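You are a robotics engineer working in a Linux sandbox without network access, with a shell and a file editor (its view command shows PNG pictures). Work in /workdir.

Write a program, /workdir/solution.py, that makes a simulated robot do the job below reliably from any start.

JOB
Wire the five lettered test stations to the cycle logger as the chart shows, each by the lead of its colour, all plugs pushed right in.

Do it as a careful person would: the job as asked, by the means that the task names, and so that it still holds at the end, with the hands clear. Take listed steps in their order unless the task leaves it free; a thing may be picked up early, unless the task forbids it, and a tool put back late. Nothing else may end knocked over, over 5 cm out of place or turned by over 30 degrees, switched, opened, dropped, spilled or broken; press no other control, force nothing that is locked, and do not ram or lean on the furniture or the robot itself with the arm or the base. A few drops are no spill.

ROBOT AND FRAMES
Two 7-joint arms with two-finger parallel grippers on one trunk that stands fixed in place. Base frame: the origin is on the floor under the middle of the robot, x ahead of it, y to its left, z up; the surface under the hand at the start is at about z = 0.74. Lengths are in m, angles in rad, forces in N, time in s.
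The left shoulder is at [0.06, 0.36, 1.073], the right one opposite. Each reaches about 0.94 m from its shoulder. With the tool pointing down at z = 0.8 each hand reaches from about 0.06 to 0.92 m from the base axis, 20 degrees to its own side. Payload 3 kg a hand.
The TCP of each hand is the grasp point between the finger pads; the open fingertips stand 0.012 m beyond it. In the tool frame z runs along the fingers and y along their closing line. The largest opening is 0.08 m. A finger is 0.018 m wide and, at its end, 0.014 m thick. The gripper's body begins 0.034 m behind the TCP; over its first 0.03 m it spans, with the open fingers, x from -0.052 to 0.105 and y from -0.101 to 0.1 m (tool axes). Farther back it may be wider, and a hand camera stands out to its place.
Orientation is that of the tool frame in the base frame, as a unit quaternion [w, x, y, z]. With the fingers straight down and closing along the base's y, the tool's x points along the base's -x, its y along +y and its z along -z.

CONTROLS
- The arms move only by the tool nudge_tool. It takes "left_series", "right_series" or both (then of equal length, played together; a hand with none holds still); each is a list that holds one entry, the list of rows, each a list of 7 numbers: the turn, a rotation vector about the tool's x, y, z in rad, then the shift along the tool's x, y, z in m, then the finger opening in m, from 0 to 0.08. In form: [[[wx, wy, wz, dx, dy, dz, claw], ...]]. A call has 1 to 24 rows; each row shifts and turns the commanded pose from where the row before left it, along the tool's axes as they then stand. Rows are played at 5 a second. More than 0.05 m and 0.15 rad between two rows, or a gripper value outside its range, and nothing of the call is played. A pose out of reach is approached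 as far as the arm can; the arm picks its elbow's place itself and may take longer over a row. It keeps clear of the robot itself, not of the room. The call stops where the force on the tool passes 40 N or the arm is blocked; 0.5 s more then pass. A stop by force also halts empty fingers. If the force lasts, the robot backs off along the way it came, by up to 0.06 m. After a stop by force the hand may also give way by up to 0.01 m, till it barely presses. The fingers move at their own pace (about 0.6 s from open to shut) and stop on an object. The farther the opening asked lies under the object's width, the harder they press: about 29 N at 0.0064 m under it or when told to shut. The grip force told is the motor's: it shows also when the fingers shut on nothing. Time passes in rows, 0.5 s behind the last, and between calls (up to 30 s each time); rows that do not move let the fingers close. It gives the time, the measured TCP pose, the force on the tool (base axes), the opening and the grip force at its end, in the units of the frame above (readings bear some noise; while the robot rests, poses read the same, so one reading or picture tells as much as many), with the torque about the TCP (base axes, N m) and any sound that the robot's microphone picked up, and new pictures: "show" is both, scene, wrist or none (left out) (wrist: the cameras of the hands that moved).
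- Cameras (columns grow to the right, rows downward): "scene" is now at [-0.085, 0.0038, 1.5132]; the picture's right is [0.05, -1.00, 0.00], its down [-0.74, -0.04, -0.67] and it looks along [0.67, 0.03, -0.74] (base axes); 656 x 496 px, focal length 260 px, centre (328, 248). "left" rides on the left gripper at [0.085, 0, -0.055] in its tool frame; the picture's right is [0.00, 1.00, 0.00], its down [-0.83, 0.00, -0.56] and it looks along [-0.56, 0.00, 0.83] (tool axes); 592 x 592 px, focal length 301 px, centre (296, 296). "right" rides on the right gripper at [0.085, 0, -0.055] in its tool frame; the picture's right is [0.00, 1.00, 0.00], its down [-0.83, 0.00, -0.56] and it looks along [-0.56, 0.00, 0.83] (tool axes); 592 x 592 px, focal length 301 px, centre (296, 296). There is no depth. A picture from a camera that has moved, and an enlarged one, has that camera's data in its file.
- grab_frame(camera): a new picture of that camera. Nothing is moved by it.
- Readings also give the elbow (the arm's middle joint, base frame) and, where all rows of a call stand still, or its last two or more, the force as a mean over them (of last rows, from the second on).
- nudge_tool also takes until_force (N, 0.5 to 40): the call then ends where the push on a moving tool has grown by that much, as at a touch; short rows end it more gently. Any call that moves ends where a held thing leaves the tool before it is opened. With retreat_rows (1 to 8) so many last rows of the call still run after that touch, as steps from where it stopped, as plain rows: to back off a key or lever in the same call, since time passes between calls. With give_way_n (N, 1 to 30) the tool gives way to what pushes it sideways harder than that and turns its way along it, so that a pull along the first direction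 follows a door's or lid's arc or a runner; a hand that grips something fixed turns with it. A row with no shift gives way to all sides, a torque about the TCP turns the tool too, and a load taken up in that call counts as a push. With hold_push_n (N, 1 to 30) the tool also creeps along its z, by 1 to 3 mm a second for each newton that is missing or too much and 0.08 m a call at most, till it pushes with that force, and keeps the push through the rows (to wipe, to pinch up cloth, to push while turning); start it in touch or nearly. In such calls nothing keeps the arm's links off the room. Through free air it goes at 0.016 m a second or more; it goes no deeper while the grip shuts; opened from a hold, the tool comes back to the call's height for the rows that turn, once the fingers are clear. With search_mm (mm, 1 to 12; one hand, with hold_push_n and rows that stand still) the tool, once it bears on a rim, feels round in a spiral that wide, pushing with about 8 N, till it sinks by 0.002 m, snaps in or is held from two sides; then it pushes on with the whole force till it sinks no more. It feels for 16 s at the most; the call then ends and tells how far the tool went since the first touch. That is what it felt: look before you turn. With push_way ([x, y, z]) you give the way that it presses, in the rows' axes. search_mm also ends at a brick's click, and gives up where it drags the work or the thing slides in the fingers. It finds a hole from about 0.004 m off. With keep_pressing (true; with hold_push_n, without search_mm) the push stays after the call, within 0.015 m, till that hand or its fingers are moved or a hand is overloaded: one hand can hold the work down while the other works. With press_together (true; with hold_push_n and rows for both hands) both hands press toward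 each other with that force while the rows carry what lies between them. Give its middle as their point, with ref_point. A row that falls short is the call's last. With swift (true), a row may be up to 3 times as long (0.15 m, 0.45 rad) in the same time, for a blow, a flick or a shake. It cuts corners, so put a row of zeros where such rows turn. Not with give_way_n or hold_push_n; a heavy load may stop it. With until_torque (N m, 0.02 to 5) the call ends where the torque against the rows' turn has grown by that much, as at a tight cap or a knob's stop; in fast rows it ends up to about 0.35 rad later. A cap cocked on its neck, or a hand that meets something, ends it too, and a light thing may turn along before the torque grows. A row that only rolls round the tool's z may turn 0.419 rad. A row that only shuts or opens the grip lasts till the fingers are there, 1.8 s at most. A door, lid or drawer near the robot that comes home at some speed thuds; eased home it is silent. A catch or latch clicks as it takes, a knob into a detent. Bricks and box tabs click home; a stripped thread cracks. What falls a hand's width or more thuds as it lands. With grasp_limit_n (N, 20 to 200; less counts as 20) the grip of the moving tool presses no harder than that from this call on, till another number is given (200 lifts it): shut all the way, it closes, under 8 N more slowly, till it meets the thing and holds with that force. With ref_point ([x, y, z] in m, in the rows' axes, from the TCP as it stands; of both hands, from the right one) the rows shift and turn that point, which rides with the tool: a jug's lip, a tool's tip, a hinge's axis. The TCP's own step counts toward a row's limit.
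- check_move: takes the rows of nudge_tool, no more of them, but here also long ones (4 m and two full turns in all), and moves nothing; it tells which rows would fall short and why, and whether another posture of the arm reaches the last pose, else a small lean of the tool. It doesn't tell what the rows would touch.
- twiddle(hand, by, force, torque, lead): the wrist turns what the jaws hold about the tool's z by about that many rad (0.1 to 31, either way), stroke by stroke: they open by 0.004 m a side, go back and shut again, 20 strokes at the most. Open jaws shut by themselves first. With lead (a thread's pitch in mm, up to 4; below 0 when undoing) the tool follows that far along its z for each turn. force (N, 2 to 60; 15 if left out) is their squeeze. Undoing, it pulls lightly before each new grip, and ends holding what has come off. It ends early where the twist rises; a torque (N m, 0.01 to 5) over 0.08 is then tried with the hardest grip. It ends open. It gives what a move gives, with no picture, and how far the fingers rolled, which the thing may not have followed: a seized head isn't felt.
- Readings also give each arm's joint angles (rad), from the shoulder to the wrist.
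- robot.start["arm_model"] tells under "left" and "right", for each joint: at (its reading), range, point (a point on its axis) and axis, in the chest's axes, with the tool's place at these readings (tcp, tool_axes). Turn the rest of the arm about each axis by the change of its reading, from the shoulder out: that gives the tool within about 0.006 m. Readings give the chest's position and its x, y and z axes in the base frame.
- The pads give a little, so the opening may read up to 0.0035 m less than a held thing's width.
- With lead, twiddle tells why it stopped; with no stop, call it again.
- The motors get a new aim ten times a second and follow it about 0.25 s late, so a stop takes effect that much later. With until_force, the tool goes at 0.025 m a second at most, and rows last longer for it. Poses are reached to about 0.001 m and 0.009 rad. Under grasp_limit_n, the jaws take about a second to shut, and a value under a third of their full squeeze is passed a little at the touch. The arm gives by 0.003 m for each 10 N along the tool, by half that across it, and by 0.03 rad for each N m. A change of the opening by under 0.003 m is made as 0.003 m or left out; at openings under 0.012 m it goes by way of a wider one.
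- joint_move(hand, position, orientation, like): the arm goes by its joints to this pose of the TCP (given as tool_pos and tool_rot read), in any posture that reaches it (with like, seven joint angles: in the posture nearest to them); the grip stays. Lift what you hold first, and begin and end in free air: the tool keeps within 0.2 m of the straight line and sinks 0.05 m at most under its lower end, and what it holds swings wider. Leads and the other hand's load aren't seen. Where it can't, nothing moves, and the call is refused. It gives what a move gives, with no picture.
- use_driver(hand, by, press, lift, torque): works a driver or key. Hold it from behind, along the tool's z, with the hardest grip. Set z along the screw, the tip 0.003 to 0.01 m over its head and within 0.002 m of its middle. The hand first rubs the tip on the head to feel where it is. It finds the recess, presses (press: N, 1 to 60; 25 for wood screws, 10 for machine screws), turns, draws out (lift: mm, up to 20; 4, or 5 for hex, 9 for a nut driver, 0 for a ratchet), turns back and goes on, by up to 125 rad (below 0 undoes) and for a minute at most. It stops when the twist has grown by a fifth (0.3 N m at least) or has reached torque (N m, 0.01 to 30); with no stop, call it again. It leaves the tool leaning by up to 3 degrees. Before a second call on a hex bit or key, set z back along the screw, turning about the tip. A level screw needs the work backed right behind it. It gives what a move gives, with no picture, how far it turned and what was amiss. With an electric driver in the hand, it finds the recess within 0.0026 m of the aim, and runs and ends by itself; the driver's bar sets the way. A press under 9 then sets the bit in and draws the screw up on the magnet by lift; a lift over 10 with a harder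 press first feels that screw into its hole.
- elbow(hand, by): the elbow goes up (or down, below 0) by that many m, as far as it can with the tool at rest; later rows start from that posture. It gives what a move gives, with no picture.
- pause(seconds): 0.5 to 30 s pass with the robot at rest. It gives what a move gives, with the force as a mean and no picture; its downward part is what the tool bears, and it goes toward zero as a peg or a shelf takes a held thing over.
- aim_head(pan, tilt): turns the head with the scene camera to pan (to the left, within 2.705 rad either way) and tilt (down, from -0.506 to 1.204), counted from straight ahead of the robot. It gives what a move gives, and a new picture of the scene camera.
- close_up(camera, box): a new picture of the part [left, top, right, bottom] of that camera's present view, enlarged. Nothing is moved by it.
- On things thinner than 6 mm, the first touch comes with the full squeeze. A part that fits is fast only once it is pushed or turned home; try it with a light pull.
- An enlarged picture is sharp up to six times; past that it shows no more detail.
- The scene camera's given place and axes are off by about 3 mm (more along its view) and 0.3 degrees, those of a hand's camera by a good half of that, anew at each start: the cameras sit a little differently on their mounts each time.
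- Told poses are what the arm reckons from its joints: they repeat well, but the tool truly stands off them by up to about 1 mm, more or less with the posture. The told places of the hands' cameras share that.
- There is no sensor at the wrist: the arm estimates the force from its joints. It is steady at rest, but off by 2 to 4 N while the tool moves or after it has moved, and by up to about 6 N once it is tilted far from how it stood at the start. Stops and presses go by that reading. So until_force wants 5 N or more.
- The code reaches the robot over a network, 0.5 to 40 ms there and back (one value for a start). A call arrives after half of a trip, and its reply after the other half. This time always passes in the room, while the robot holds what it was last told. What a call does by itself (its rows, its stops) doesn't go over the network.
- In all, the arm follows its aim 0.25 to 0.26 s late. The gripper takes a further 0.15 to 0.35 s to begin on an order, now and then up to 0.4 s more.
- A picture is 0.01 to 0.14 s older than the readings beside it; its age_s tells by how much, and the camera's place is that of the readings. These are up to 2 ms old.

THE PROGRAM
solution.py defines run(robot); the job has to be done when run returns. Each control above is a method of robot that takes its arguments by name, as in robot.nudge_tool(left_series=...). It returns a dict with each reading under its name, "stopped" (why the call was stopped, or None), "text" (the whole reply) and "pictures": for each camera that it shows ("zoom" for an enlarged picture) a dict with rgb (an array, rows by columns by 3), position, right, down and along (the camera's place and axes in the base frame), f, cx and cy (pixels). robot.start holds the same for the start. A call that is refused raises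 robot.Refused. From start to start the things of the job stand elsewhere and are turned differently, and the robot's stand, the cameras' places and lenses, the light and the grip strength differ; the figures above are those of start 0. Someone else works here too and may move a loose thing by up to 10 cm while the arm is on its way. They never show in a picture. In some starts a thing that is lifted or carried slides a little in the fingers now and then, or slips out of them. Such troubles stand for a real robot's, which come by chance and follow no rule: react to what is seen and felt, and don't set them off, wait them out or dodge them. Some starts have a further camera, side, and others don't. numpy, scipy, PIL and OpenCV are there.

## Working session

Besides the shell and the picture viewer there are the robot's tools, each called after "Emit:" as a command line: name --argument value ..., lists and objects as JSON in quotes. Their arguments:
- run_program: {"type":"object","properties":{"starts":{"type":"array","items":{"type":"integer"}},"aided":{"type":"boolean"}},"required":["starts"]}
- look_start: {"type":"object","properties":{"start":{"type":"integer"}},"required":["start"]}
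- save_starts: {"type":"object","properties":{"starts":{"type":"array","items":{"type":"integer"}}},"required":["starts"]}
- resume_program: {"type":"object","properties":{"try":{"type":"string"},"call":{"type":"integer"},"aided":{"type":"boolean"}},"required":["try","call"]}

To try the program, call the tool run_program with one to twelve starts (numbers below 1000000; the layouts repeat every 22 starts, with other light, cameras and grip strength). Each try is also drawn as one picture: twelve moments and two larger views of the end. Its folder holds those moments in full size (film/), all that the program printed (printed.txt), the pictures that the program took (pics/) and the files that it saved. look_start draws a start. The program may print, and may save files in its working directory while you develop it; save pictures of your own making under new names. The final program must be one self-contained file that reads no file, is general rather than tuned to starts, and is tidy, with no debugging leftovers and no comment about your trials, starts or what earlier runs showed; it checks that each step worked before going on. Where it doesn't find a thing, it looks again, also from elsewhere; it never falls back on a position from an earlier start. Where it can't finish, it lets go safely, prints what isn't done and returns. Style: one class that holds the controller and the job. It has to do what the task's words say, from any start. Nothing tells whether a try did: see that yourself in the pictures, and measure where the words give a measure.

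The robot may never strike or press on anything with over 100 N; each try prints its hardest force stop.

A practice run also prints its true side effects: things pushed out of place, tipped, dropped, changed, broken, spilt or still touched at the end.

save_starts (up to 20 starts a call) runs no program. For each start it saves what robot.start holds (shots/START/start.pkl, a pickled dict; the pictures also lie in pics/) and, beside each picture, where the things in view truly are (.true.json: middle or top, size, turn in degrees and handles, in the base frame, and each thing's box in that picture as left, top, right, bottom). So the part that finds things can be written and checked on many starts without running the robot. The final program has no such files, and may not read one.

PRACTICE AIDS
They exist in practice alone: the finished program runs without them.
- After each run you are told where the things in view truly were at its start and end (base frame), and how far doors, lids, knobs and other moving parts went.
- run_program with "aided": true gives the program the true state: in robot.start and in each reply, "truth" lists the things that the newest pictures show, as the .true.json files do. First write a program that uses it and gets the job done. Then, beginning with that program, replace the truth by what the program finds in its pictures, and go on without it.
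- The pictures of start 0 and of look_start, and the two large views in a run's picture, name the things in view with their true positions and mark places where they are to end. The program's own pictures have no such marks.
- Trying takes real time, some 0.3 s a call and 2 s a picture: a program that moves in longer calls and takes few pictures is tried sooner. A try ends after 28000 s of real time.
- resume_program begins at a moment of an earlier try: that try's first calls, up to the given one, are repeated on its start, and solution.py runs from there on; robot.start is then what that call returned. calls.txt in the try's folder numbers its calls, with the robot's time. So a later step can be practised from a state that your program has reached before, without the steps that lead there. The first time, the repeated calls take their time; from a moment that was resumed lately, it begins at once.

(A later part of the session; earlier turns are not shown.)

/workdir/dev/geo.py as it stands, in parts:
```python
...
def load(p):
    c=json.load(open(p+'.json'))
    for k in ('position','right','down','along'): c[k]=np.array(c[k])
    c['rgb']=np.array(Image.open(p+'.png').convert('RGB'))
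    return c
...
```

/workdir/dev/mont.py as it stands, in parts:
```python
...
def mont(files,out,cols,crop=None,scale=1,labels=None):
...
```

```bash
cd /workdir; ls; ls dev; cat dev/p0_head.py; cat dev/p1_vision.py
```

```text
dev
pics
runs
shots
solution.py
start0
base.py
geo.py
m1.png
mont.py
p0_head.py
p1_vision.py
p2_plugs.py
show.py
t_gl.py
t_pad.py
t_pad2.py
t_pl.py
t_rig.py
"""Wire five test stations to the cycle logger as the chart on the bench shows.

The head camera finds the sockets and reads the chart and the labels. Each plug is
then located, taken from above, measured in the fingers, lined up with its socket
by the hand camera and pushed home. At the end every socket is inspected.
"""
import itertools

import cv2
import numpy as np
from scipy.optimize import linear_sum_assignment
from scipy.spatial.transform import Rotation

HANDS = ("left", "right")
UP = np.array([0.0, 0.0, 1.0])
TABLE_Z = 0.74

# Plug: an octagonal body with a pin in front and a black boot behind. Its frame
# lies in the middle of the body, with x toward the pin.
PLUG_RADIUS = 0.007
HALF_BODY = 0.016
PIN_LENGTH = 0.014
BOOT_LENGTH = 0.012
CORD_LENGTH = 0.35
HUES = {"red": (-25, 13), "orange": (14, 36), "yellow": (37, 65), "blue": (200, 245)}
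COLOURS = (*HUES, "white")

# Rig: a row of boxes whose front faces carry a socket, ringed in yellow, under each label.
SOCKET_HEIGHT = 0.042
RING_RADII = (0.0056, 0.0096)
LABEL_RISE = 0.028
BOX_HEIGHT = 0.082
BOX_DEPTH = 0.10
KNOB_SETBACK = 0.020
KNOB_HEIGHT = 0.135

# Gripper: outline of one shut pad against its finger, in the tool frame.
PAD_OUTLINE = ((0.009, -0.01313, 0.00958), (0.009, -0.00833, 0.00969),
               (0.009, -0.00828, -0.00571), (0.009, -0.00696, -0.00575))

# ---------------------------------------------------------------- geometry

def heading(yaw):
    """Level unit vector(s) at this yaw."""
    return np.stack([np.cos(yaw), np.sin(yaw), np.zeros_like(yaw)], -1)


def turn(yaw, pitch=0.0):
    """Frame whose x points along the yaw and is raised by the pitch."""
    return Rotation.from_euler("ZY", [yaw, -pitch]).as_matrix()


def tool_frame(yaw, tilt):
    """Fingers down and leaning toward the yaw by the tilt, the camera behind them."""
    return turn(yaw, tilt) @ np.diag([-1.0, 1.0, -1.0])


def wrap(angle):
    return (angle + np.pi) % (2 * np.pi) - np.pi


def ramp(value, low, high):
    return np.clip((value - low) / (high - low + 1e-9), 0.0, 1.0)


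def camera_axes(picture):
    return np.array([picture["right"], picture["down"], picture["along"]], float)


def project(picture, points):
    """Pixel indices (column, row) of points in the base frame."""
    local = (np.asarray(points) - picture["position"]) @ camera_axes(picture).T
    centre = np.array([picture["cx"], picture["cy"]]) - 0.5
    return centre + picture["f"] * local[..., :2] / np.maximum(local[..., 2:], 1e-3)


def sight_lines(picture, pixels):
    centre = np.array([picture["cx"], picture["cy"]]) - 0.5
    flat = (np.asarray(pixels, float) - centre) / picture["f"]
    return np.concatenate([flat, np.ones_like(flat[..., :1])], -1) @ camera_axes(picture)


def at_height(picture, pixels, z):
    """Where the pixels' lines of sight meet the level plane z."""
    rays = sight_lines(picture, pixels)
    return picture["position"] + rays * (z - picture["position"][2]) / np.minimum(rays[..., 2:], -1e-3)


def pixels_per_metre(picture, point):
    return picture["f"] / max((point - picture["position"]) @ picture["along"], 1e-3)


def sample(image, pixels):
    """Bilinear values of an image at pixels of any array shape; zero outside it."""
    flat = np.asarray(pixels, np.float32).reshape(-1, 2)
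    count = len(flat)
    flat = np.pad(flat, ((0, -count % 1024), (0, 0))).reshape(-1, 1024, 2)
    values = cv2.remap(image, np.clip(flat, -9, 9999), None, cv2.INTER_LINEAR)
    return values.reshape(-1, *image.shape[2:])[:count].reshape(pixels.shape[:-1] + image.shape[2:])


def grid(origin, down, right, rows, columns):
    """Points origin + r * down + c * right for all r in rows and c in columns."""
    return origin + np.multiply.outer(rows, down)[:, None] + np.multiply.outer(columns, right)[None]


# ---------------------------------------------------------------- image tools

def smooth(picture, sigma=0.7):
    return cv2.GaussianBlur(picture["rgb"].astype(np.float32) / 255, (0, 0), sigma)


def disc(diameter):
    size = int(diameter) | 1
    return cv2.getStructuringElement(cv2.MORPH_ELLIPSE, (size, size))


def blobs(mask, least):
    """Pixel lists (column, row) of the connected parts of a mask."""
    count, labels, stats, _ = cv2.connectedComponentsWithStats(mask.astype(np.uint8))
    return [np.argwhere(labels == k)[:, ::-1].astype(float)
            for k in range(1, count) if stats[k, cv2.CC_STAT_AREA] >= least]


def colour_map(rgb, colour, level=None):
    """How well each pixel has this colour, 0 to 1. White must outshine the level."""
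    hue, saturation, value = np.moveaxis(cv2.cvtColor(rgb, cv2.COLOR_RGB2HSV), -1, 0)
    if colour == "white":
        return (ramp(-saturation, -0.34, -0.22) * ramp(value / level, 1.25, 1.6)).astype(np.float32)
    low, high = HUES[colour]
    hue = np.where(hue > 320, hue - 360, hue)
    window = ramp(hue, low - 2, low + 2) * ramp(-hue, -high - 2, -high + 2)
    return (window * ramp(saturation, 0.38, 0.58) * ramp(value, 0.08, 0.16)).astype(np.float32)


def yellowness(rgb):
    red, green, blue = np.moveaxis(rgb, -1, 0)
    return (np.minimum(red, 1.15 * green) - blue) / (red + green + 0.15)


def edge_samples(picture, starts, ends, count):
    """Pixels along straight edges, the unit normals to their right and the edges' lengths."""
    first, last = project(picture, starts), project(picture, ends)
    along = last - first
    length = np.linalg.norm(along, axis=-1)
    normal = np.stack([-along[..., 1], along[..., 0]], -1) / (length[..., None] + 1e-6)
    share = ((np.arange(count) + 0.5) / count)[:, None]
    return first[..., None, :] + share * along[..., None, :], normal[..., None, :], length


def step_across(image, pixels, normal, reach):
    """Rise of the image along the normals, over a wide and a narrow span."""
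    return sum(sample(image, pixels + span * normal) - sample(image, pixels - span * normal)
               for span in (reach, 0.4 * reach)) / 2


def maximise(score, guess, spread, reach, rounds=14, batch=240):
    """Cross-entropy search. score(candidates, reach) rates many candidates at once;
    reach, the span in pixels over which edges are felt, shrinks from round to round."""
    random = np.random.default_rng(0)
    best, spread = np.array(guess, float), np.array(spread, float)
    mean, cover = best, np.diag(spread ** 2)
    for span in np.geomspace(*reach, rounds):
        trials = mean + random.standard_normal((batch, len(best))) @ np.linalg.cholesky(cover).T
        trials[0] = best
        values = score(trials, span)
        elite = trials[np.argsort(-values)[:batch // 10]]
        best = elite[0]
        cover = 0.25 * cover + 0.75 * (elite - mean).T @ (elite - mean) / len(elite)
        mean = elite.mean(0)
    return best, values.max()


# ---------------------------------------------------------------- hand camera

def fit_camera_offset(picture, tcp, axes):
    """True minus told place of a hand camera (tool axes), from its view of the shut pads."""
    mirror = np.array([1, -1, 1])
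    corners = np.array(PAD_OUTLINE)
    starts = np.concatenate([corners[:-1], corners[1:] * mirror])
    ends = np.concatenate([corners[1:], corners[:-1] * mirror])
    brightness = np.log(smooth(picture).mean(-1) + 0.05)

    def score(offsets, reach):
        origin = (tcp - offsets @ axes.T)[:, None]
        pixels, normal, _ = edge_samples(picture, origin + starts @ axes.T, origin + ends @ axes.T, 12)
        return np.tanh(step_across(brightness, pixels, normal, reach)).mean((1, 2))

    return maximise(score, np.zeros(3), np.full(3, 0.0025), (30, 1.5), 20, 500)


# ---------------------------------------------------------------- sockets and labels

def find_socket_row(picture):
    """The ten socket rings, from left to right, as points at socket height; or None."""
    z = TABLE_Z + SOCKET_HEIGHT
    tint = yellowness(smooth(picture, 0.5))
    angles = np.linspace(0, 2 * np.pi, 12, endpoint=False)
    circle = np.stack([np.zeros(12), np.cos(angles), np.sin(angles)], -1)
    pixels = np.argwhere(cv2.dilate(tint, disc(25)) > 0.15)[:, ::-1]
    centres = at_height(picture, pixels, z)
    near = (centres[:, 0] > 0.4) & (centres[:, 0] < 1.05)
    pixels, centres = pixels[near], centres[near]
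    if len(pixels) == 0:
        return None
    hole, ring, around = (sample(tint, project(picture, centres[:, None] + radius * circle))
                          for radius in (0.003, np.mean(RING_RADII), 0.013))
    response = np.zeros(tint.shape, np.float32)
    response[pixels[:, 1], pixels[:, 0]] = np.quantile(ring - np.maximum(hole, around), 0.3, axis=1)
    peaks = np.argwhere((response >= cv2.dilate(response, disc(11))) & (response > 0.03))
    peaks = peaks[np.argsort(-response[tuple(peaks.T)])[:30]]
    points, strength = at_height(picture, peaks[:, ::-1], z), response[tuple(peaks.T)]
    best, best_sum = None, 0.0
    for first, second in itertools.combinations(points, 2):
        span = np.linalg.norm(second - first)
        if span < 0.2:
            continue
        members = np.flatnonzero(np.abs(np.cross(second - first, points - first)[:, 2]) < 0.004 * span)[:10]
        if len(members) == 10 and strength[members].sum() > best_sum:
            best, best_sum = points[members], strength[members].sum()
    if best is None:
        return None
    best = best[np.argsort(-best[:, 1])]
    gaps = np.linalg.norm(np.diff(best, axis=0), axis=1)
    return best if gaps.min() > 0.03 and gaps.max() < 0.12 else None


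def fit_ring(picture, guess, yaw, spread, hidden=None):
    """Middle of the socket ring near the guess and the share of its outline that was seen.
    spread gives the doubt in the rig's axes; hidden masks pixels that must not count."""
    axes = turn(yaw)
    angles = np.linspace(0, 2 * np.pi, 40, endpoint=False)
    circle = np.stack([np.zeros(40), np.cos(angles), np.sin(angles)], -1) @ axes.T
    offsets = np.concatenate([radius * circle for radius in RING_RADII])
    outward = project(picture, guess + offsets) - project(picture, guess)
    tangent = np.concatenate([np.roll(half, -1, 0) - np.roll(half, 1, 0) for half in np.split(outward, 2)])
    normal = np.stack([-tangent[:, 1], tangent[:, 0]], -1) / np.linalg.norm(tangent, axis=1)[:, None]
    normal *= (np.sign((normal * outward).sum(1)) * np.repeat([1, -1], 40))[:, None]
    tint = yellowness(smooth(picture))
    weight = np.ones(80) if hidden is None else 1 - sample(hidden, project(picture, guess + offsets))
    weight /= weight.sum() + 1e-6
    spread = np.array(spread)

    def contrast(shifts, reach):
        pixels = project(picture, (guess + shifts @ axes.T)[:, None] + offsets)
        return step_across(tint, pixels, normal, reach)

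    def score(shifts, reach):
        return np.tanh(2.5 * contrast(shifts, reach)) @ weight - 0.002 * ((shifts / spread) ** 2).sum(1)

    scale = pixels_per_metre(picture, guess)
    shift, _ = maximise(score, np.zeros(3), spread, (0.0025 * scale, 1.2), 18, 400)
    return guess + axes @ shift, float((contrast(shift[None], 0.0008 * scale + 1)[0] > 0.1) @ weight)


def glyph(patch):
    """The dark sign in the middle of an upright colour patch, cut out at a standard size."""
    light = patch[..., :2].mean(-1)
    size = len(light)
    core = light[size // 5:-size // 5, size // 5:-size // 5]
    ink = 1 - ramp(light, *np.percentile(core, [4, 85]))
    parts = blobs(ink > 0.45, size)
    parts = [p for p in parts if 0.3 * size < np.ptp(p[:, 1]) < 0.8 * size and np.ptp(p[:, 0]) < 0.8 * size]
    if not parts:
        return None
    part = min(parts, key=lambda p: np.linalg.norm(p.mean(0) - size / 2))
    (left, top), (right, bottom) = part.min(0).astype(int), part.max(0).astype(int) + 1
    sign = cv2.resize(ink[top:bottom, left:right].astype(np.float32), (16, 20), interpolation=cv2.INTER_AREA)
    sign = cv2.GaussianBlur(sign, (0, 0), 0.8).ravel()
    return (sign - sign.mean()) / (np.linalg.norm(sign - sign.mean()) + 1e-6)


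def read_label(picture, socket, yaw):
    """The sign over a socket, and whether it is on yellow (a station) or white (the logger)."""
    span = np.linspace(-0.013, 0.013, 64)
    points = grid(socket + LABEL_RISE * UP, -UP, -turn(yaw)[:, 1], span, span)
    patch = sample(smooth(picture, 0.4), project(picture, points))
    return glyph(patch), np.percentile(yellowness(patch[12:-12, 12:-12]), 70) > 0.17


def pair_signs(seen, known):
    """For each seen sign the index of the known one that it is; None if in doubt."""
    if len(seen) != len(known) or any(sign is None for sign in (*seen, *known)):
        return None
    likeness = np.array(seen) @ np.array(known).T
    rows, columns = linear_sum_assignment(-likeness)
    agreed = (likeness.argmax(1) == columns).sum() >= len(seen) - 1
    return columns if agreed and likeness[rows, columns].min() > 0.55 else None


# ---------------------------------------------------------------- chart

def find_chart_bars(picture):
    """End pixels (left, right) of the chart's coloured bars, by colour; or None."""
    rgb = smooth(picture, 0.5)
    light = rgb.min(-1)
    found = {}
    for colour in ("red", "orange", "blue"):
        found[colour] = []
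        for part in blobs(colour_map(rgb, colour) > 0.5, 40):
            middle = part.mean(0)
            along, across = np.linalg.svd(part - middle, full_matrices=False)[2]
            along *= np.sign(along[0])
            reach, width = (part - middle) @ along, 3.5 * np.std((part - middle) @ across)
            beside = middle + np.outer(reach[::5], along)
            paper = min(np.percentile(sample(light, beside + side * (width + 1) * across), 70) for side in (-1, 1))
            if np.ptp(reach) > max(14 * width, 40) and abs(along[1]) < 0.5 and paper > 0.3:
                found[colour].append(middle + np.outer([reach.min(), reach.max()], along))
    for bars in itertools.product(*found.values()):
        lengths = [np.linalg.norm(bar[1] - bar[0]) for bar in bars]
        if max(lengths) < 1.2 * min(lengths) and np.ptp(bars, axis=0).max() < 0.9 * min(lengths):
            return dict(zip(found, bars))
    return None


def read_chart(picture):
    """The chart's rows as (station sign, lead colour, logger sign); or None."""
    bars = find_chart_bars(picture)
    if bars is None:
        return None
    rgb = smooth(picture, 0.5)
    ends = np.array(list(bars.values()))
    length = np.linalg.norm(ends[:, 1] - ends[:, 0], axis=1).mean()
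    yellow = cv2.morphologyEx((colour_map(rgb, "yellow") > 0.4).astype(np.uint8), cv2.MORPH_CLOSE,
                              disc(0.05 * length))
    dark = (rgb[..., 0] < 0.55 * np.median(rgb[yellow > 0, 0])) if yellow.any() else yellow
    letters = [(p.min(0) + p.max(0)) / 2 for p in blobs(dark, (0.04 * length) ** 2)
               if sample(yellow.astype(np.float32), p).mean() > 0.6 and np.ptp(p, axis=0).max() < 0.2 * length]
    letters = sorted((p for p in letters if np.linalg.norm(p - ends[:, 0].mean(0)) < 0.7 * length),
                     key=lambda p: p[1])
    if len(letters) != 5:
        return None
    rows = np.linalg.norm(ends[:, None, 0] - np.array(letters), axis=-1).argmin(1)
    if len(set(rows)) != 3:
        return None
    slope, base = np.polyfit(rows, ends.reshape(3, 4), 1)
    span = np.linspace(-0.55, 0.55, 64)
    colours, signs = [], []
    for row, letter in enumerate(letters):
        left, right = (base + row * slope).reshape(2, 2)
        bar = right - left
        digit = right + 0.09 * bar - 0.25 * slope[2:]
        stripe = sample(rgb, left + np.linspace(0.1, 0.9, 30)[None, :, None] * bar)
        colours.append([colour_map(stripe, colour).mean() for colour in HUES] + [0.2])
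        signs.append([glyph(sample(rgb, grid(centre, down, 0.17 * bar, span, span)))
                      for centre, down in ((letter, slope[:2]), (digit, slope[2:]))])
    chosen = linear_sum_assignment(-np.array(colours))[1]
    return [(letter, COLOURS[k], digit) for (letter, digit), k in zip(signs, chosen)]
```

```bash
cd /workdir; cat dev/p2_plugs.py; cat dev/base.py; cat solution.py
```

```text
# ---------------------------------------------------------------- plugs

def prism():
    """The plug's body: ends of its edges, the two faces at each, face normals and distances."""
    angles = np.arange(8) * np.pi / 4
    rim = np.stack([np.zeros(8), np.cos(angles - np.pi / 8), np.sin(angles - np.pi / 8)], -1)
    rim *= PLUG_RADIUS / np.cos(np.pi / 8)
    rear, front = rim - [HALF_BODY, 0, 0], rim + [HALF_BODY, 0, 0]
    side = np.arange(8)
    starts = np.concatenate([rear, rear, front])
    ends = np.concatenate([front, np.roll(rear, -1, 0), np.roll(front, -1, 0)])
    faces = np.stack([np.tile(side, 3), np.concatenate([(side - 1) % 8, np.full(8, 8), np.full(8, 9)])], -1)
    normals = np.concatenate([np.stack([np.zeros(8), np.cos(angles), np.sin(angles)], -1), [[-1, 0, 0], [1, 0, 0]]])
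    return starts, ends, faces, normals, np.array([PLUG_RADIUS] * 8 + [HALF_BODY] * 2)


EDGE_STARTS, EDGE_ENDS, EDGE_FACES, FACE_NORMALS, FACE_DISTANCES = prism()


def plug_edges(picture, centres, axes, count):
    """For many poses of a plug: edge pixels, inward normals, lengths, faces in view at each edge."""
    to_base = axes.transpose(0, 2, 1)
    pixels, normal, length = edge_samples(picture, centres[:, None] + EDGE_STARTS @ to_base,
                                          centres[:, None] + EDGE_ENDS @ to_base, count)
    inward = project(picture, centres)[:, None, None] - pixels[:, :, :1]
    normal = normal * np.sign((normal * inward).sum(-1, keepdims=True))
    eye = ((picture["position"] - centres)[:, None] @ axes)[:, 0]
    return pixels, normal, length, (eye @ FACE_NORMALS.T > FACE_DISTANCES)[:, EDGE_FACES].sum(-1)


def outline_match(picture, match, centres, axes, reach):
    """How well the outlines of plugs at these poses fit a colour map, up to 1."""
    pixels, normal, length, faces = plug_edges(picture, centres, axes, 4)
    weight = length * (faces == 1)
    return (step_across(match, pixels, normal, reach).mean(-1) * weight).sum(1) / weight.sum(1)


def box_corners(low, high):
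    return np.array(list(itertools.product(*zip(low, high))))


def paint(mask, picture, corners):
    """Mark the pixels that the convex solid with these corners covers."""
    points = np.concatenate([corners, *(np.linspace(a, b, 9) for a, b in itertools.combinations(corners, 2))])
    points = points[(points - picture["position"]) @ picture["along"] > 0.01]
    if len(points) > 2:
        hull = cv2.convexHull(np.clip(project(picture, points), -3e4, 3e4).astype(np.int32))
        cv2.fillConvexPoly(mask, hull, 1.0)


def lead_maps(picture, hidden):
    """A map for each lead colour, blank where the bench is hidden."""
    rgb = smooth(picture, 0.6)
    value = rgb.max(-1)
    middle = at_height(picture, np.array(value.shape[::-1]) * [0.5, 0.35], TABLE_Z)
    size = int(np.clip(0.04 * pixels_per_metre(picture, middle), 15, 160))
    ground = cv2.morphologyEx(cv2.GaussianBlur(value, (0, 0), 1.5), cv2.MORPH_OPEN, np.ones((size, size), np.uint8))
    level = np.maximum(ground, np.percentile(value, 35)) + 0.05
    return {colour: colour_map(rgb, colour, level) * (1 - hidden) for colour in COLOURS}


def fit_lying_plug(picture, match, seed):
    """Pose of a plug that lies near the seed, with how surely it is one."""
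    def poses(trials):
        centres = np.column_stack([trials[:, :2], np.full(len(trials), seed[2])])
        return centres, Rotation.from_euler("z", trials[:, 2]).as_matrix()

    def score(trials, reach):
        return outline_match(picture, match, *poses(trials), reach)

    scale = pixels_per_metre(picture, seed)
    coarse = np.array([(*(seed + shift * heading(yaw))[:2], yaw) for yaw in np.arange(18) * np.pi / 18
                       for shift in (-0.01, -0.005, 0, 0.005, 0.01)])
    guess = coarse[score(coarse, 0.005 * scale).argmax()]
    best, _ = maximise(score, guess, (0.003, 0.003, 0.15), (0.004 * scale, 0.0006 * scale + 1), 9, 120)
    quality = score(best[None], 0.0015 * scale + 1)[0]
    centre = np.array([*best[:2], seed[2]])
    brightness = smooth(picture, 0.5).max(-1)
    body = np.median(sample(brightness, project(picture, centre + EDGE_STARTS / 3)))
    cues = []
    for yaw in (best[2], best[2] + np.pi):
        back, across = -heading(yaw), heading(yaw + np.pi / 2)
        boot = grid(centre + 0.002 * UP, back, across, np.linspace(0.019, 0.025, 4), [-0.001, 0.001])
        cord = grid(centre, back, across, np.linspace(0.033, 0.043, 6), np.linspace(-0.007, 0.007, 9))
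        dark = 1 - ramp(np.median(sample(brightness, project(picture, boot))) / (body + 0.01), 0.2, 0.65)
        cues.append((dark, sample(match, project(picture, cord)).max(1).mean()))
    flip = int(sum(cues[1]) > sum(cues[0]))
    return {"centre": centre, "yaw": wrap(best[2] + flip * np.pi), "quality": quality,
            "boot": cues[flip][0], "cord": cues[flip][1]}


def find_plugs(picture, match):
    """The plugs that lie on the bench in one colour's map, the surest first."""
    origin, step = np.array([0.38, -0.75, TABLE_Z + PLUG_RADIUS]), 0.001
    points = grid(origin, np.array([step, 0, 0]), np.array([0, step, 0]), np.arange(600), np.arange(1500))
    top_view = sample(match, project(picture, points))
    top_view[np.linalg.norm(points - picture["position"], axis=-1) > 3 * (picture["position"][2] - TABLE_Z)] = 0
    thick = cv2.morphologyEx((top_view > 0.5).astype(np.uint8), cv2.MORPH_OPEN, disc(9))
    plugs = []
    for part in sorted(blobs(thick, 90), key=len, reverse=True)[:14]:
        seed = origin + step * np.array([*part.mean(0)[::-1], 0])
        if len(part) < 2600:
            plugs.append(fit_lying_plug(picture, match, seed))
    kept = []
    for plug in sorted(plugs, key=lambda p: -p["quality"]):
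        real = plug["quality"] > 0.45 and plug["boot"] + plug["cord"] > 0.7
        if real and all(np.linalg.norm(plug["centre"] - other["centre"]) > 0.012 for other in kept):
            kept.append(plug)
    return kept


def fit_held_plug(picture, colour, centre, axes):
    """Pose of the plug in the fingers, from a guess; with the share of its edges that were seen."""
    rgb = smooth(picture, 0.9)
    shade = np.log(rgb + 0.06)
    match = colour_map(rgb, colour, 0.12)
    spread = np.array([0.003, 0.0004, 0.002, 0.015, 0.09, 0.02])

    def poses(trials):
        return centre + trials[:, :3] @ axes.T, axes @ Rotation.from_rotvec(trials[:, 3:]).as_matrix()

    def edges(trials, reach):
        pixels, normal, length, faces = plug_edges(picture, *poses(trials), 5)
        weight = np.sqrt(length) * (faces > 0)
        weight[:, :8] *= 0.4
        rise = step_across(shade, pixels, normal, reach).mean(2)
        return np.tanh(np.abs(rise).max(-1) / 0.25), weight / weight.sum(1, keepdims=True)

    def score(trials, reach):
        contrast, weight = edges(trials, reach)
        value = (contrast * weight).sum(1) - 0.001 * ((trials / spread) ** 2).sum(1)
        return value + 0.5 * outline_match(picture, match, *poses(trials), reach)

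    best, _ = maximise(score, np.zeros(6), spread, (0.002 * pixels_per_metre(picture, centre), 2.0), 26, 400)
    contrast, weight = edges(best[None], 2.0)
    centres, frames = poses(best[None])
    return centres[0], frames[0], float(((contrast > 0.15) * weight).sum())
import numpy as np
from scipy.spatial.transform import Rotation as Rot
np.set_printoptions(precision=4,suppress=True,linewidth=200)
def frame(yaw,tilt,roll=0):
    down=np.diag([-1.,1,-1])
    return Rot.from_euler('z',yaw).as_matrix()@Rot.from_euler('x',roll).as_matrix()@Rot.from_euler('y',-tilt).as_matrix()@down
class B:
    def __init__(s,robot):
        s.robot=robot; s.r=robot.start; s.grip={'left':s.r['left_finger_gap'] if s.r['left_finger_gap']>0.016 else 0.0,'right':s.r['right_finger_gap'] if s.r['right_finger_gap']>0.016 else 0.0}
        for h in s.grip: s.grip[h]=min(s.grip[h],0.08)
    def pose(s,h):
        w,x,y,z=s.r[h+'_tool_rot']
        return np.array(s.r[h+'_tool_pos']),Rot.from_quat([x,y,z,w]).as_matrix()
    def rows(s,h,p,R,step=0.04,n=None):
        p0,R0=s.pose(h)
        if R is None: R=R0
        w=Rot.from_matrix(R0.T@R).as_rotvec()
        n=n or max(1,int(np.ceil(max(np.linalg.norm(p-p0)/step,np.linalg.norm(w)/0.13))))
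        out=[];Rk=R0
        for k in range(n):
            out.append([*(w/n),*(Rk.T@(p-p0)/n),s.grip[h]])
            Rk=Rk@Rot.from_rotvec(w/n).as_matrix()
        return [[float(v) for v in r] for r in out]
    def nudge(s,h,rows,**kw):
        s.r=s.robot.nudge_tool(**{h+'_series':[rows]},**kw)
        return s.r
    def move(s,h,p,R=None,grip=None,step=0.04,**kw):
        if grip is not None: s.grip[h]=grip
        p=np.array(p,float)
        rows=s.rows(h,p,R,step)
        while rows:
            s.nudge(h,rows[:24],**kw); rows=rows[24:]
            if s.r['stopped']: break
        s.log(h,'move',p)
        return s.r
    def log(s,h,tag,p=None):
        r=s.r
        print(tag,h,r['clock'],'pos',np.array(r[h+'_tool_pos']),'err',None if p is None else (np.array(r[h+'_tool_pos'])-p)*1000,'F',r[h+'_wrist_force'],'T',r[h+'_wrist_torque'],'gap',r[h+'_finger_gap'],r[h+'_finger_force'],'stop',r['stopped'],[l for l in r['text'].split('\n') if not l.startswith(('left','right','chest','head','clock'))])
    def jaw(s,h,g,**kw):
        s.grip[h]=g; s.nudge(h,[[0,0,0,0,0,0,g]],**kw); s.log(h,'jaw')
    def zoom(s,cam,p,half):
        c=s.robot.grab_frame(camera=cam)['pictures'][cam]
        q=np.array(p)-c['position'];z=q@c['along']
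        u=c['cx']+c['f']*(q@c['right'])/z;v=c['cy']+c['f']*(q@c['down'])/z
        H,W=c['rgb'].shape[:2]
        u=np.clip(u,half,W-half);v=np.clip(v,half,H-half)
        r=s.robot.close_up(camera=cam,box=[int(u-half),int(v-half),int(u+half),int(v+half)])
        return r
    def plugs(s,r,col):
        return [t for t in r.get('truth',[]) if t['name']==col+' plug']
import numpy as np
from scipy.spatial.transform import Rotation as Rot
np.set_printoptions(precision=4,suppress=True,linewidth=200)
def frame(yaw,tilt,roll=0):
    down=np.diag([-1.,1,-1])
    return Rot.from_euler('z',yaw).as_matrix()@Rot.from_euler('x',roll).as_matrix()@Rot.from_euler('y',-tilt).as_matrix()@down
class B:
    def __init__(s,robot):
        s.robot=robot; s.r=robot.start; s.grip={'left':s.r['left_finger_gap'] if s.r['left_finger_gap']>0.016 else 0.0,'right':s.r['right_finger_gap'] if s.r['right_finger_gap']>0.016 else 0.0}
        for h in s.grip: s.grip[h]=min(s.grip[h],0.08)
    def pose(s,h):
        w,x,y,z=s.r[h+'_tool_rot']
        return np.array(s.r[h+'_tool_pos']),Rot.from_quat([x,y,z,w]).as_matrix()
    def rows(s,h,p,R,step=0.04,n=None):
        p0,R0=s.pose(h)
        if R is None: R=R0
        w=Rot.from_matrix(R0.T@R).as_rotvec()
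        n=n or max(1,int(np.ceil(max(np.linalg.norm(p-p0)/step,np.linalg.norm(w)/0.13))))
        out=[];Rk=R0
        for k in range(n):
            out.append([*(w/n),*(Rk.T@(p-p0)/n),s.grip[h]])
            Rk=Rk@Rot.from_rotvec(w/n).as_matrix()
        return [[float(v) for v in r] for r in out]
    def nudge(s,h,rows,**kw):
        s.r=s.robot.nudge_tool(**{h+'_series':[rows]},**kw)
        return s.r
    def move(s,h,p,R=None,grip=None,step=0.04,**kw):
        if grip is not None: s.grip[h]=grip
        p=np.array(p,float)
        rows=s.rows(h,p,R,step)
        while rows:
            s.nudge(h,rows[:24],**kw); rows=rows[24:]
            if s.r['stopped']: break
        s.log(h,'move',p)
        return s.r
    def log(s,h,tag,p=None):
        r=s.r
        print(tag,h,r['clock'],'pos',np.array(r[h+'_tool_pos']),'err',None if p is None else (np.array(r[h+'_tool_pos'])-p)*1000,'F',r[h+'_wrist_force'],'T',r[h+'_wrist_torque'],'gap',r[h+'_finger_gap'],r[h+'_finger_force'],'stop',r['stopped'],[l for l in r['text'].split('\n') if not l.startswith(('left','right','chest','head','clock'))])
    def jaw(s,h,g,**kw):
        s.grip[h]=g; s.nudge(h,[[0,0,0,0,0,0,g]],**kw); s.log(h,'jaw')
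    def zoom(s,cam,p,half):
        c=s.robot.grab_frame(camera=cam)['pictures'][cam]
        q=np.array(p)-c['position'];z=q@c['along']
        u=c['cx']+c['f']*(q@c['right'])/z;v=c['cy']+c['f']*(q@c['down'])/z
        H,W=c['rgb'].shape[:2]
        u=np.clip(u,half,W-half);v=np.clip(v,half,H-half)
        r=s.robot.close_up(camera=cam,box=[int(u-half),int(v-half),int(u+half),int(v+half)])
        return r
    def plugs(s,r,col):
        return [t for t in r.get('truth',[]) if t['name']==col+' plug']
def pr(c,p):
    q=np.asarray(p)-c['position'];z=q@c['along']
    return np.stack([c['cx']+c['f']*(q@c['right'])/z,c['cy']+c['f']*(q@c['down'])/z],-1)
def zbox(robot,cam,c,pts):
    uv=pr(c,np.array(pts));H,W=c['rgb'].shape[:2]
    lo=np.clip(uv.min(0),0,[W,H]);hi=np.clip(uv.max(0),0,[W,H])
    return robot.close_up(camera=cam,box=[int(lo[0]),int(lo[1]),int(hi[0]),int(hi[1])])
def run(robot):
    import json
    s=B(robot)
    s.grip={'left':0.0,'right':0.0}
    R=frame(0,0)
    s.r=robot.nudge_tool(left_series=[s.rows('left',np.array([0.50,0.46,1.05]),R,n=10)],right_series=[s.rows('right',np.array([0.50,-0.46,1.05]),R,n=10)],show='both')
    c=s.r['pictures']['scene']
    json.dump(s.r['truth'],open('truth.json','w'))
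    print(json.dumps({k:v for k,v in s.r.items() if k not in('pictures','text')}))
    for h in ('left','right'):
        robot.close_up(camera=h,box=[236,350,356,470])
    zbox(robot,'scene',c,[[0.7,0.5,0.74],[0.7,-0.45,0.74],[1.1,0,1.0]])
    zbox(robot,'scene',c,[[0.45,0.62,0.74],[0.45,-0.05,0.74],[0.85,0.2,0.74]])
    zbox(robot,'scene',c,[[0.45,-0.62,0.74],[0.45,0.05,0.74],[0.85,-0.2,0.74]])
    ch=[t for t in s.r['truth'] if 'chart' in t['name']]
    p=np.array(ch[0]['centre']) if ch else np.array([1.05,0.05,0.87])
    zbox(robot,'scene',c,[p+[0,0.25,0.15],p+[0,-0.25,0.15],p+[-0.05,0,-0.13]])
```

```bash
cd /workdir; ls runs; ls runs/009_start0 runs/009_start0/pics; cat dev/show.py dev/mont.py dev/geo.py; cat dev/t_pl.py; cat dev/t_gl.py; python -c "
import json
t=json.load(open('runs/009_start0/truth.json'))
for x in t: print(x)
"
```

```text
002_start1
003_start0
004_start0
005_start0
006_start0
007_start0
008_start0
009_start0
009_start1
009_start10
009_start11
009_start2
009_start3
009_start4
009_start5
009_start6
009_start7
009_start8
009_start9
runs/009_start0:
calls.txt
film
film.png
pics
printed.txt
solution.py
truth.json

runs/009_start0/pics:
000_left.json
000_left.png
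000_right.json
000_right.png
000_scene.json
000_scene.png
001_left.json
001_left.png
001_right.json
001_right.png
001_scene.json
001_scene.png
002_zoom.json
002_zoom.png
003_zoom.json
003_zoom.png
004_zoom.json
004_zoom.png
005_zoom.json
005_zoom.png
006_zoom.json
006_zoom.png
007_zoom.json
007_zoom.png
import sys,glob
from mont import *
# show.py run cols scale ids...
run=glob.glob(f'/workdir/runs/{sys.argv[1]}*')[0]
fs=[]
for i in sys.argv[4:]:
    fs+=sorted(glob.glob(f'{run}/pics/{int(i):03d}_*.png'))[:1] if i.isdigit() else sorted(glob.glob(f'{run}/{i}'))
mont(fs,'/workdir/dev/m1.png',int(sys.argv[2]),scale=float(sys.argv[3]),labels=[f.split('/')[-1] for f in fs])
import sys
from PIL import Image, ImageDraw
def mont(files,out,cols,crop=None,scale=1,labels=None):
    ims=[]
    for i,f in enumerate(files):
        im=Image.open(f).convert('RGB') if isinstance(f,str) else Image.fromarray(f)
        if crop: im=im.crop(crop)
        if scale!=1: im=im.resize((int(im.width*scale),int(im.height*scale)),Image.LANCZOS)
        if labels: ImageDraw.Draw(im).text((3,3),str(labels[i]),fill=(255,0,255))
        ims.append(im)
    w=max(i.width for i in ims);h=max(i.height for i in ims)
    M=Image.new('RGB',(w*cols,h*((len(ims)+cols-1)//cols)))
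    for i,im in enumerate(ims): M.paste(im,(i%cols*w,i//cols*h))
    M.save(out)
import json,numpy as np
from PIL import Image
def load(p):
    c=json.load(open(p+'.json'))
    for k in ('position','right','down','along'): c[k]=np.array(c[k])
    c['rgb']=np.array(Image.open(p+'.png').convert('RGB'))
    return c
def ray(c,u,v):
    d=c['along']+(u-c['cx'])/c['f']*c['right']+(v-c['cy'])/c['f']*c['down']
    return d/np.linalg.norm(d)
def tri(obs):
    A=np.zeros((3,3));b=np.zeros(3)
    for c,u,v in obs:
        d=ray(c,u,v);M=np.eye(3)-np.outer(d,d);A+=M;b+=M@c['position']
    return np.linalg.solve(A,b)
def onplane(c,u,v,ax,val):
    d=ray(c,u,v);return c['position']+d*(val-c['position'][ax])/d[ax]
def proj(c,p):
    q=np.asarray(p)-c['position'];z=q@c['along']
    return np.stack([c['cx']+c['f']*(q@c['right'])/z,c['cy']+c['f']*(q@c['down'])/z],-1)
np.set_printoptions(precision=4,suppress=True,linewidth=160)
from geo import load,json,onplane
import time
exec(open('p0_head.py').read()+open('p1_vision.py').read()+open('p2_plugs.py').read())
np.set_printoptions(precision=3,suppress=True,linewidth=160)
z=load('../runs/004_start0/pics/007_zoom');R=tool_frame(0.017,np.radians(15));p=np.array([0.6357,0.3165,0.7545])
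for n,(u,v),dy in [('box',(1186,290),-.02),('box',(1224,278),-.02),('box',(1250,358),-.02),('box',(1219,369),-.02),('body',(1209,185),-.1),('body',(1280,165),-.1),('body',(1283,360),-.1),('body',(1343,325),-.1),('cam',(1450,205),-.012),('cam',(1493,228),-.012),('cam',(1473,277),-.012),('cam',(1425,240),-.012),('wrist',(1242,405),0),('wrist',(1412,360),0)]:
    print(n,(onplane(z,(u-1006)/.85,v/.85,1,p[1]+dy)-p)@R)
Q=[]
for s in range(12):
    T=[t for t in json.load(open(f'../shots/{s}/pics/000_scene.true.json'))['things'] if 'plug' in t['name']]
    S=find_socket_row(load(f'../runs/009_start{s}/pics/004_zoom'))
    hit=set();bad=[];t0=time.time()
    for n in ('005_zoom','006_zoom','000_left','000_right'):
        c=load(f'../runs/009_start{s}/pics/{n}')
        hid=np.zeros(c['rgb'].shape[:2],np.float32)
        paint(hid,c,box_corners([S[4,0]-0.005,S[-1,1]-0.04,0.74],[1.3,S[0,1]+0.04,0.87]))
        if 'zoom' not in n: hid[365:]=1
        M=lead_maps(c,hid)
        for col in COLOURS:
            for p in find_plugs(c,M[col]):
                d=[np.linalg.norm(p['centre']-t['centre']) if t['name'].startswith(col) else 9 for t in T];k=int(np.argmin(d))
                dy=np.degrees(wrap(p['yaw']-np.radians(T[k]['yaw']+90)))
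                if d[k]<0.025 and abs(dy)<12: hit.add(k);Q.append([p['quality'],p['boot'],p['cord'],abs(dy),d[k]*1000])
                else: bad.append((n,col,p['centre'][:2],int(dy),np.array([p['quality'],p['boot'],p['cord']])))
    print(s,len(hit),bad,round(time.time()-t0,1))
print(np.percentile(Q,[0,5,50,95,100],axis=0))
from geo import load,json
exec(open('p0_head.py').read()+open('p1_vision.py').read())
from mont import mont
g0=glyph;P=[]
def glyph(p):
    g=g0(p);im=(p*255).astype(np.uint8)
    t=np.zeros((64,64,3),np.uint8)
    if g is not None: t[:]=cv2.resize(ramp(g.reshape(20,16),g.min(),g.max())*255,(64,64))[...,None]
    P.append(np.vstack([im,t]));return g
for s in (0,1,6,10):
    c=load(f'../runs/009_start{s}/pics/004_zoom');S=find_socket_row(c)
    [read_label(c,p,0.) for p in S]; read_chart(c)
mont(P,'m1.png',20)
{'name': 'yellow test lead', 'centre': [0.536, 0.291, 0.743], 'corners': [[0.552, 0.353, 0.742], [0.486, 0.322, 0.742], [0.521, 0.224, 0.742], [0.61, 0.262, 0.747]], 'top_z': 0.747}
{'name': 'yellow plug', 'centre': [0.642, 0.316, 0.747], 'size': [0.014, 0.014, 0.058], 'yaw': -89.0, 'tilt': 90, 'foot_top_z': [0.74, 0.754]}
{'name': 'yellow plug', 'centre': [0.637, 0.261, 0.747], 'size': [0.014, 0.014, 0.058], 'yaw': -92.0, 'tilt': 90, 'foot_top_z': [0.74, 0.754]}
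{'name': 'red test lead', 'centre': [0.474, 0.408, 0.742], 'corners': [[0.544, 0.449, 0.747], [0.424, 0.45, 0.739], [0.448, 0.348, 0.741], [0.555, 0.396, 0.747]], 'top_z': 0.747}
{'name': 'red plug', 'centre': [0.571, 0.454, 0.747], 'size': [0.014, 0.014, 0.058], 'yaw': -78.0, 'tilt': 90, 'foot_top_z': [0.74, 0.754]}
{'name': 'red plug', 'centre': [0.582, 0.4, 0.747], 'size': [0.014, 0.014, 0.058], 'yaw': -82.0, 'tilt': 90, 'foot_top_z': [0.74, 0.754]}
{'name': 'white test lead', 'centre': [0.532, -0.027, 0.743], 'corners': [[0.604, 0.01, 0.747], [0.485, 0.012, 0.742], [0.503, -0.085, 0.742], [0.611, -0.045, 0.747]], 'top_z': 0.747}
{'name': 'white plug', 'centre': [0.631, 0.014, 0.747], 'size': [0.014, 0.014, 0.058], 'yaw': -83.0, 'tilt': 90, 'foot_top_z': [0.74, 0.754]}
{'name': 'white plug', 'centre': [0.638, -0.042, 0.747], 'size': [0.014, 0.014, 0.058], 'yaw': -83.0, 'tilt': 90, 'foot_top_z': [0.74, 0.754]}
{'name': 'blue test lead', 'centre': [0.563, 0.142, 0.743], 'corners': [[0.549, 0.207, 0.742], [0.513, 0.096, 0.742], [0.628, 0.092, 0.747], [0.645, 0.145, 0.747]], 'top_z': 0.747}
{'name': 'blue plug', 'centre': [0.671, 0.137, 0.747], 'size': [0.014, 0.014, 0.058], 'yaw': -108.0, 'tilt': 90, 'foot_top_z': [0.74, 0.754]}
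{'name': 'blue plug', 'centre': [0.654, 0.084, 0.747], 'size': [0.014, 0.014, 0.058], 'yaw': -108.0, 'tilt': 90, 'foot_top_z': [0.74, 0.754]}
{'name': 'orange test lead', 'centre': [0.435, -0.248, 0.735], 'corners': [[0.43, -0.182, 0.737], [0.38, -0.234, 0.721], [0.441, -0.317, 0.738], [0.515, -0.255, 0.747]], 'top_z': 0.747}
{'name': 'orange plug', 'centre': [0.527, -0.194, 0.747], 'size': [0.014, 0.014, 0.058], 'yaw': -75.0, 'tilt': 90, 'foot_top_z': [0.74, 0.754]}
{'name': 'orange plug', 'centre': [0.541, -0.248, 0.747], 'size': [0.014, 0.014, 0.058], 'yaw': -75.0, 'tilt': 90, 'foot_top_z': [0.74, 0.755]}
```

```bash
cd /workdir; python - <<'E'
import sys
sys.path.insert(0,'dev')
from mont import mont
mont([f'runs/009_start{k}/pics/001_scene.png' for k in range(12)],'dev/m1.png',3,(130,60,560,330),1.5,[str(k) for k in range(12)])
E
```

```text
(no output)
```

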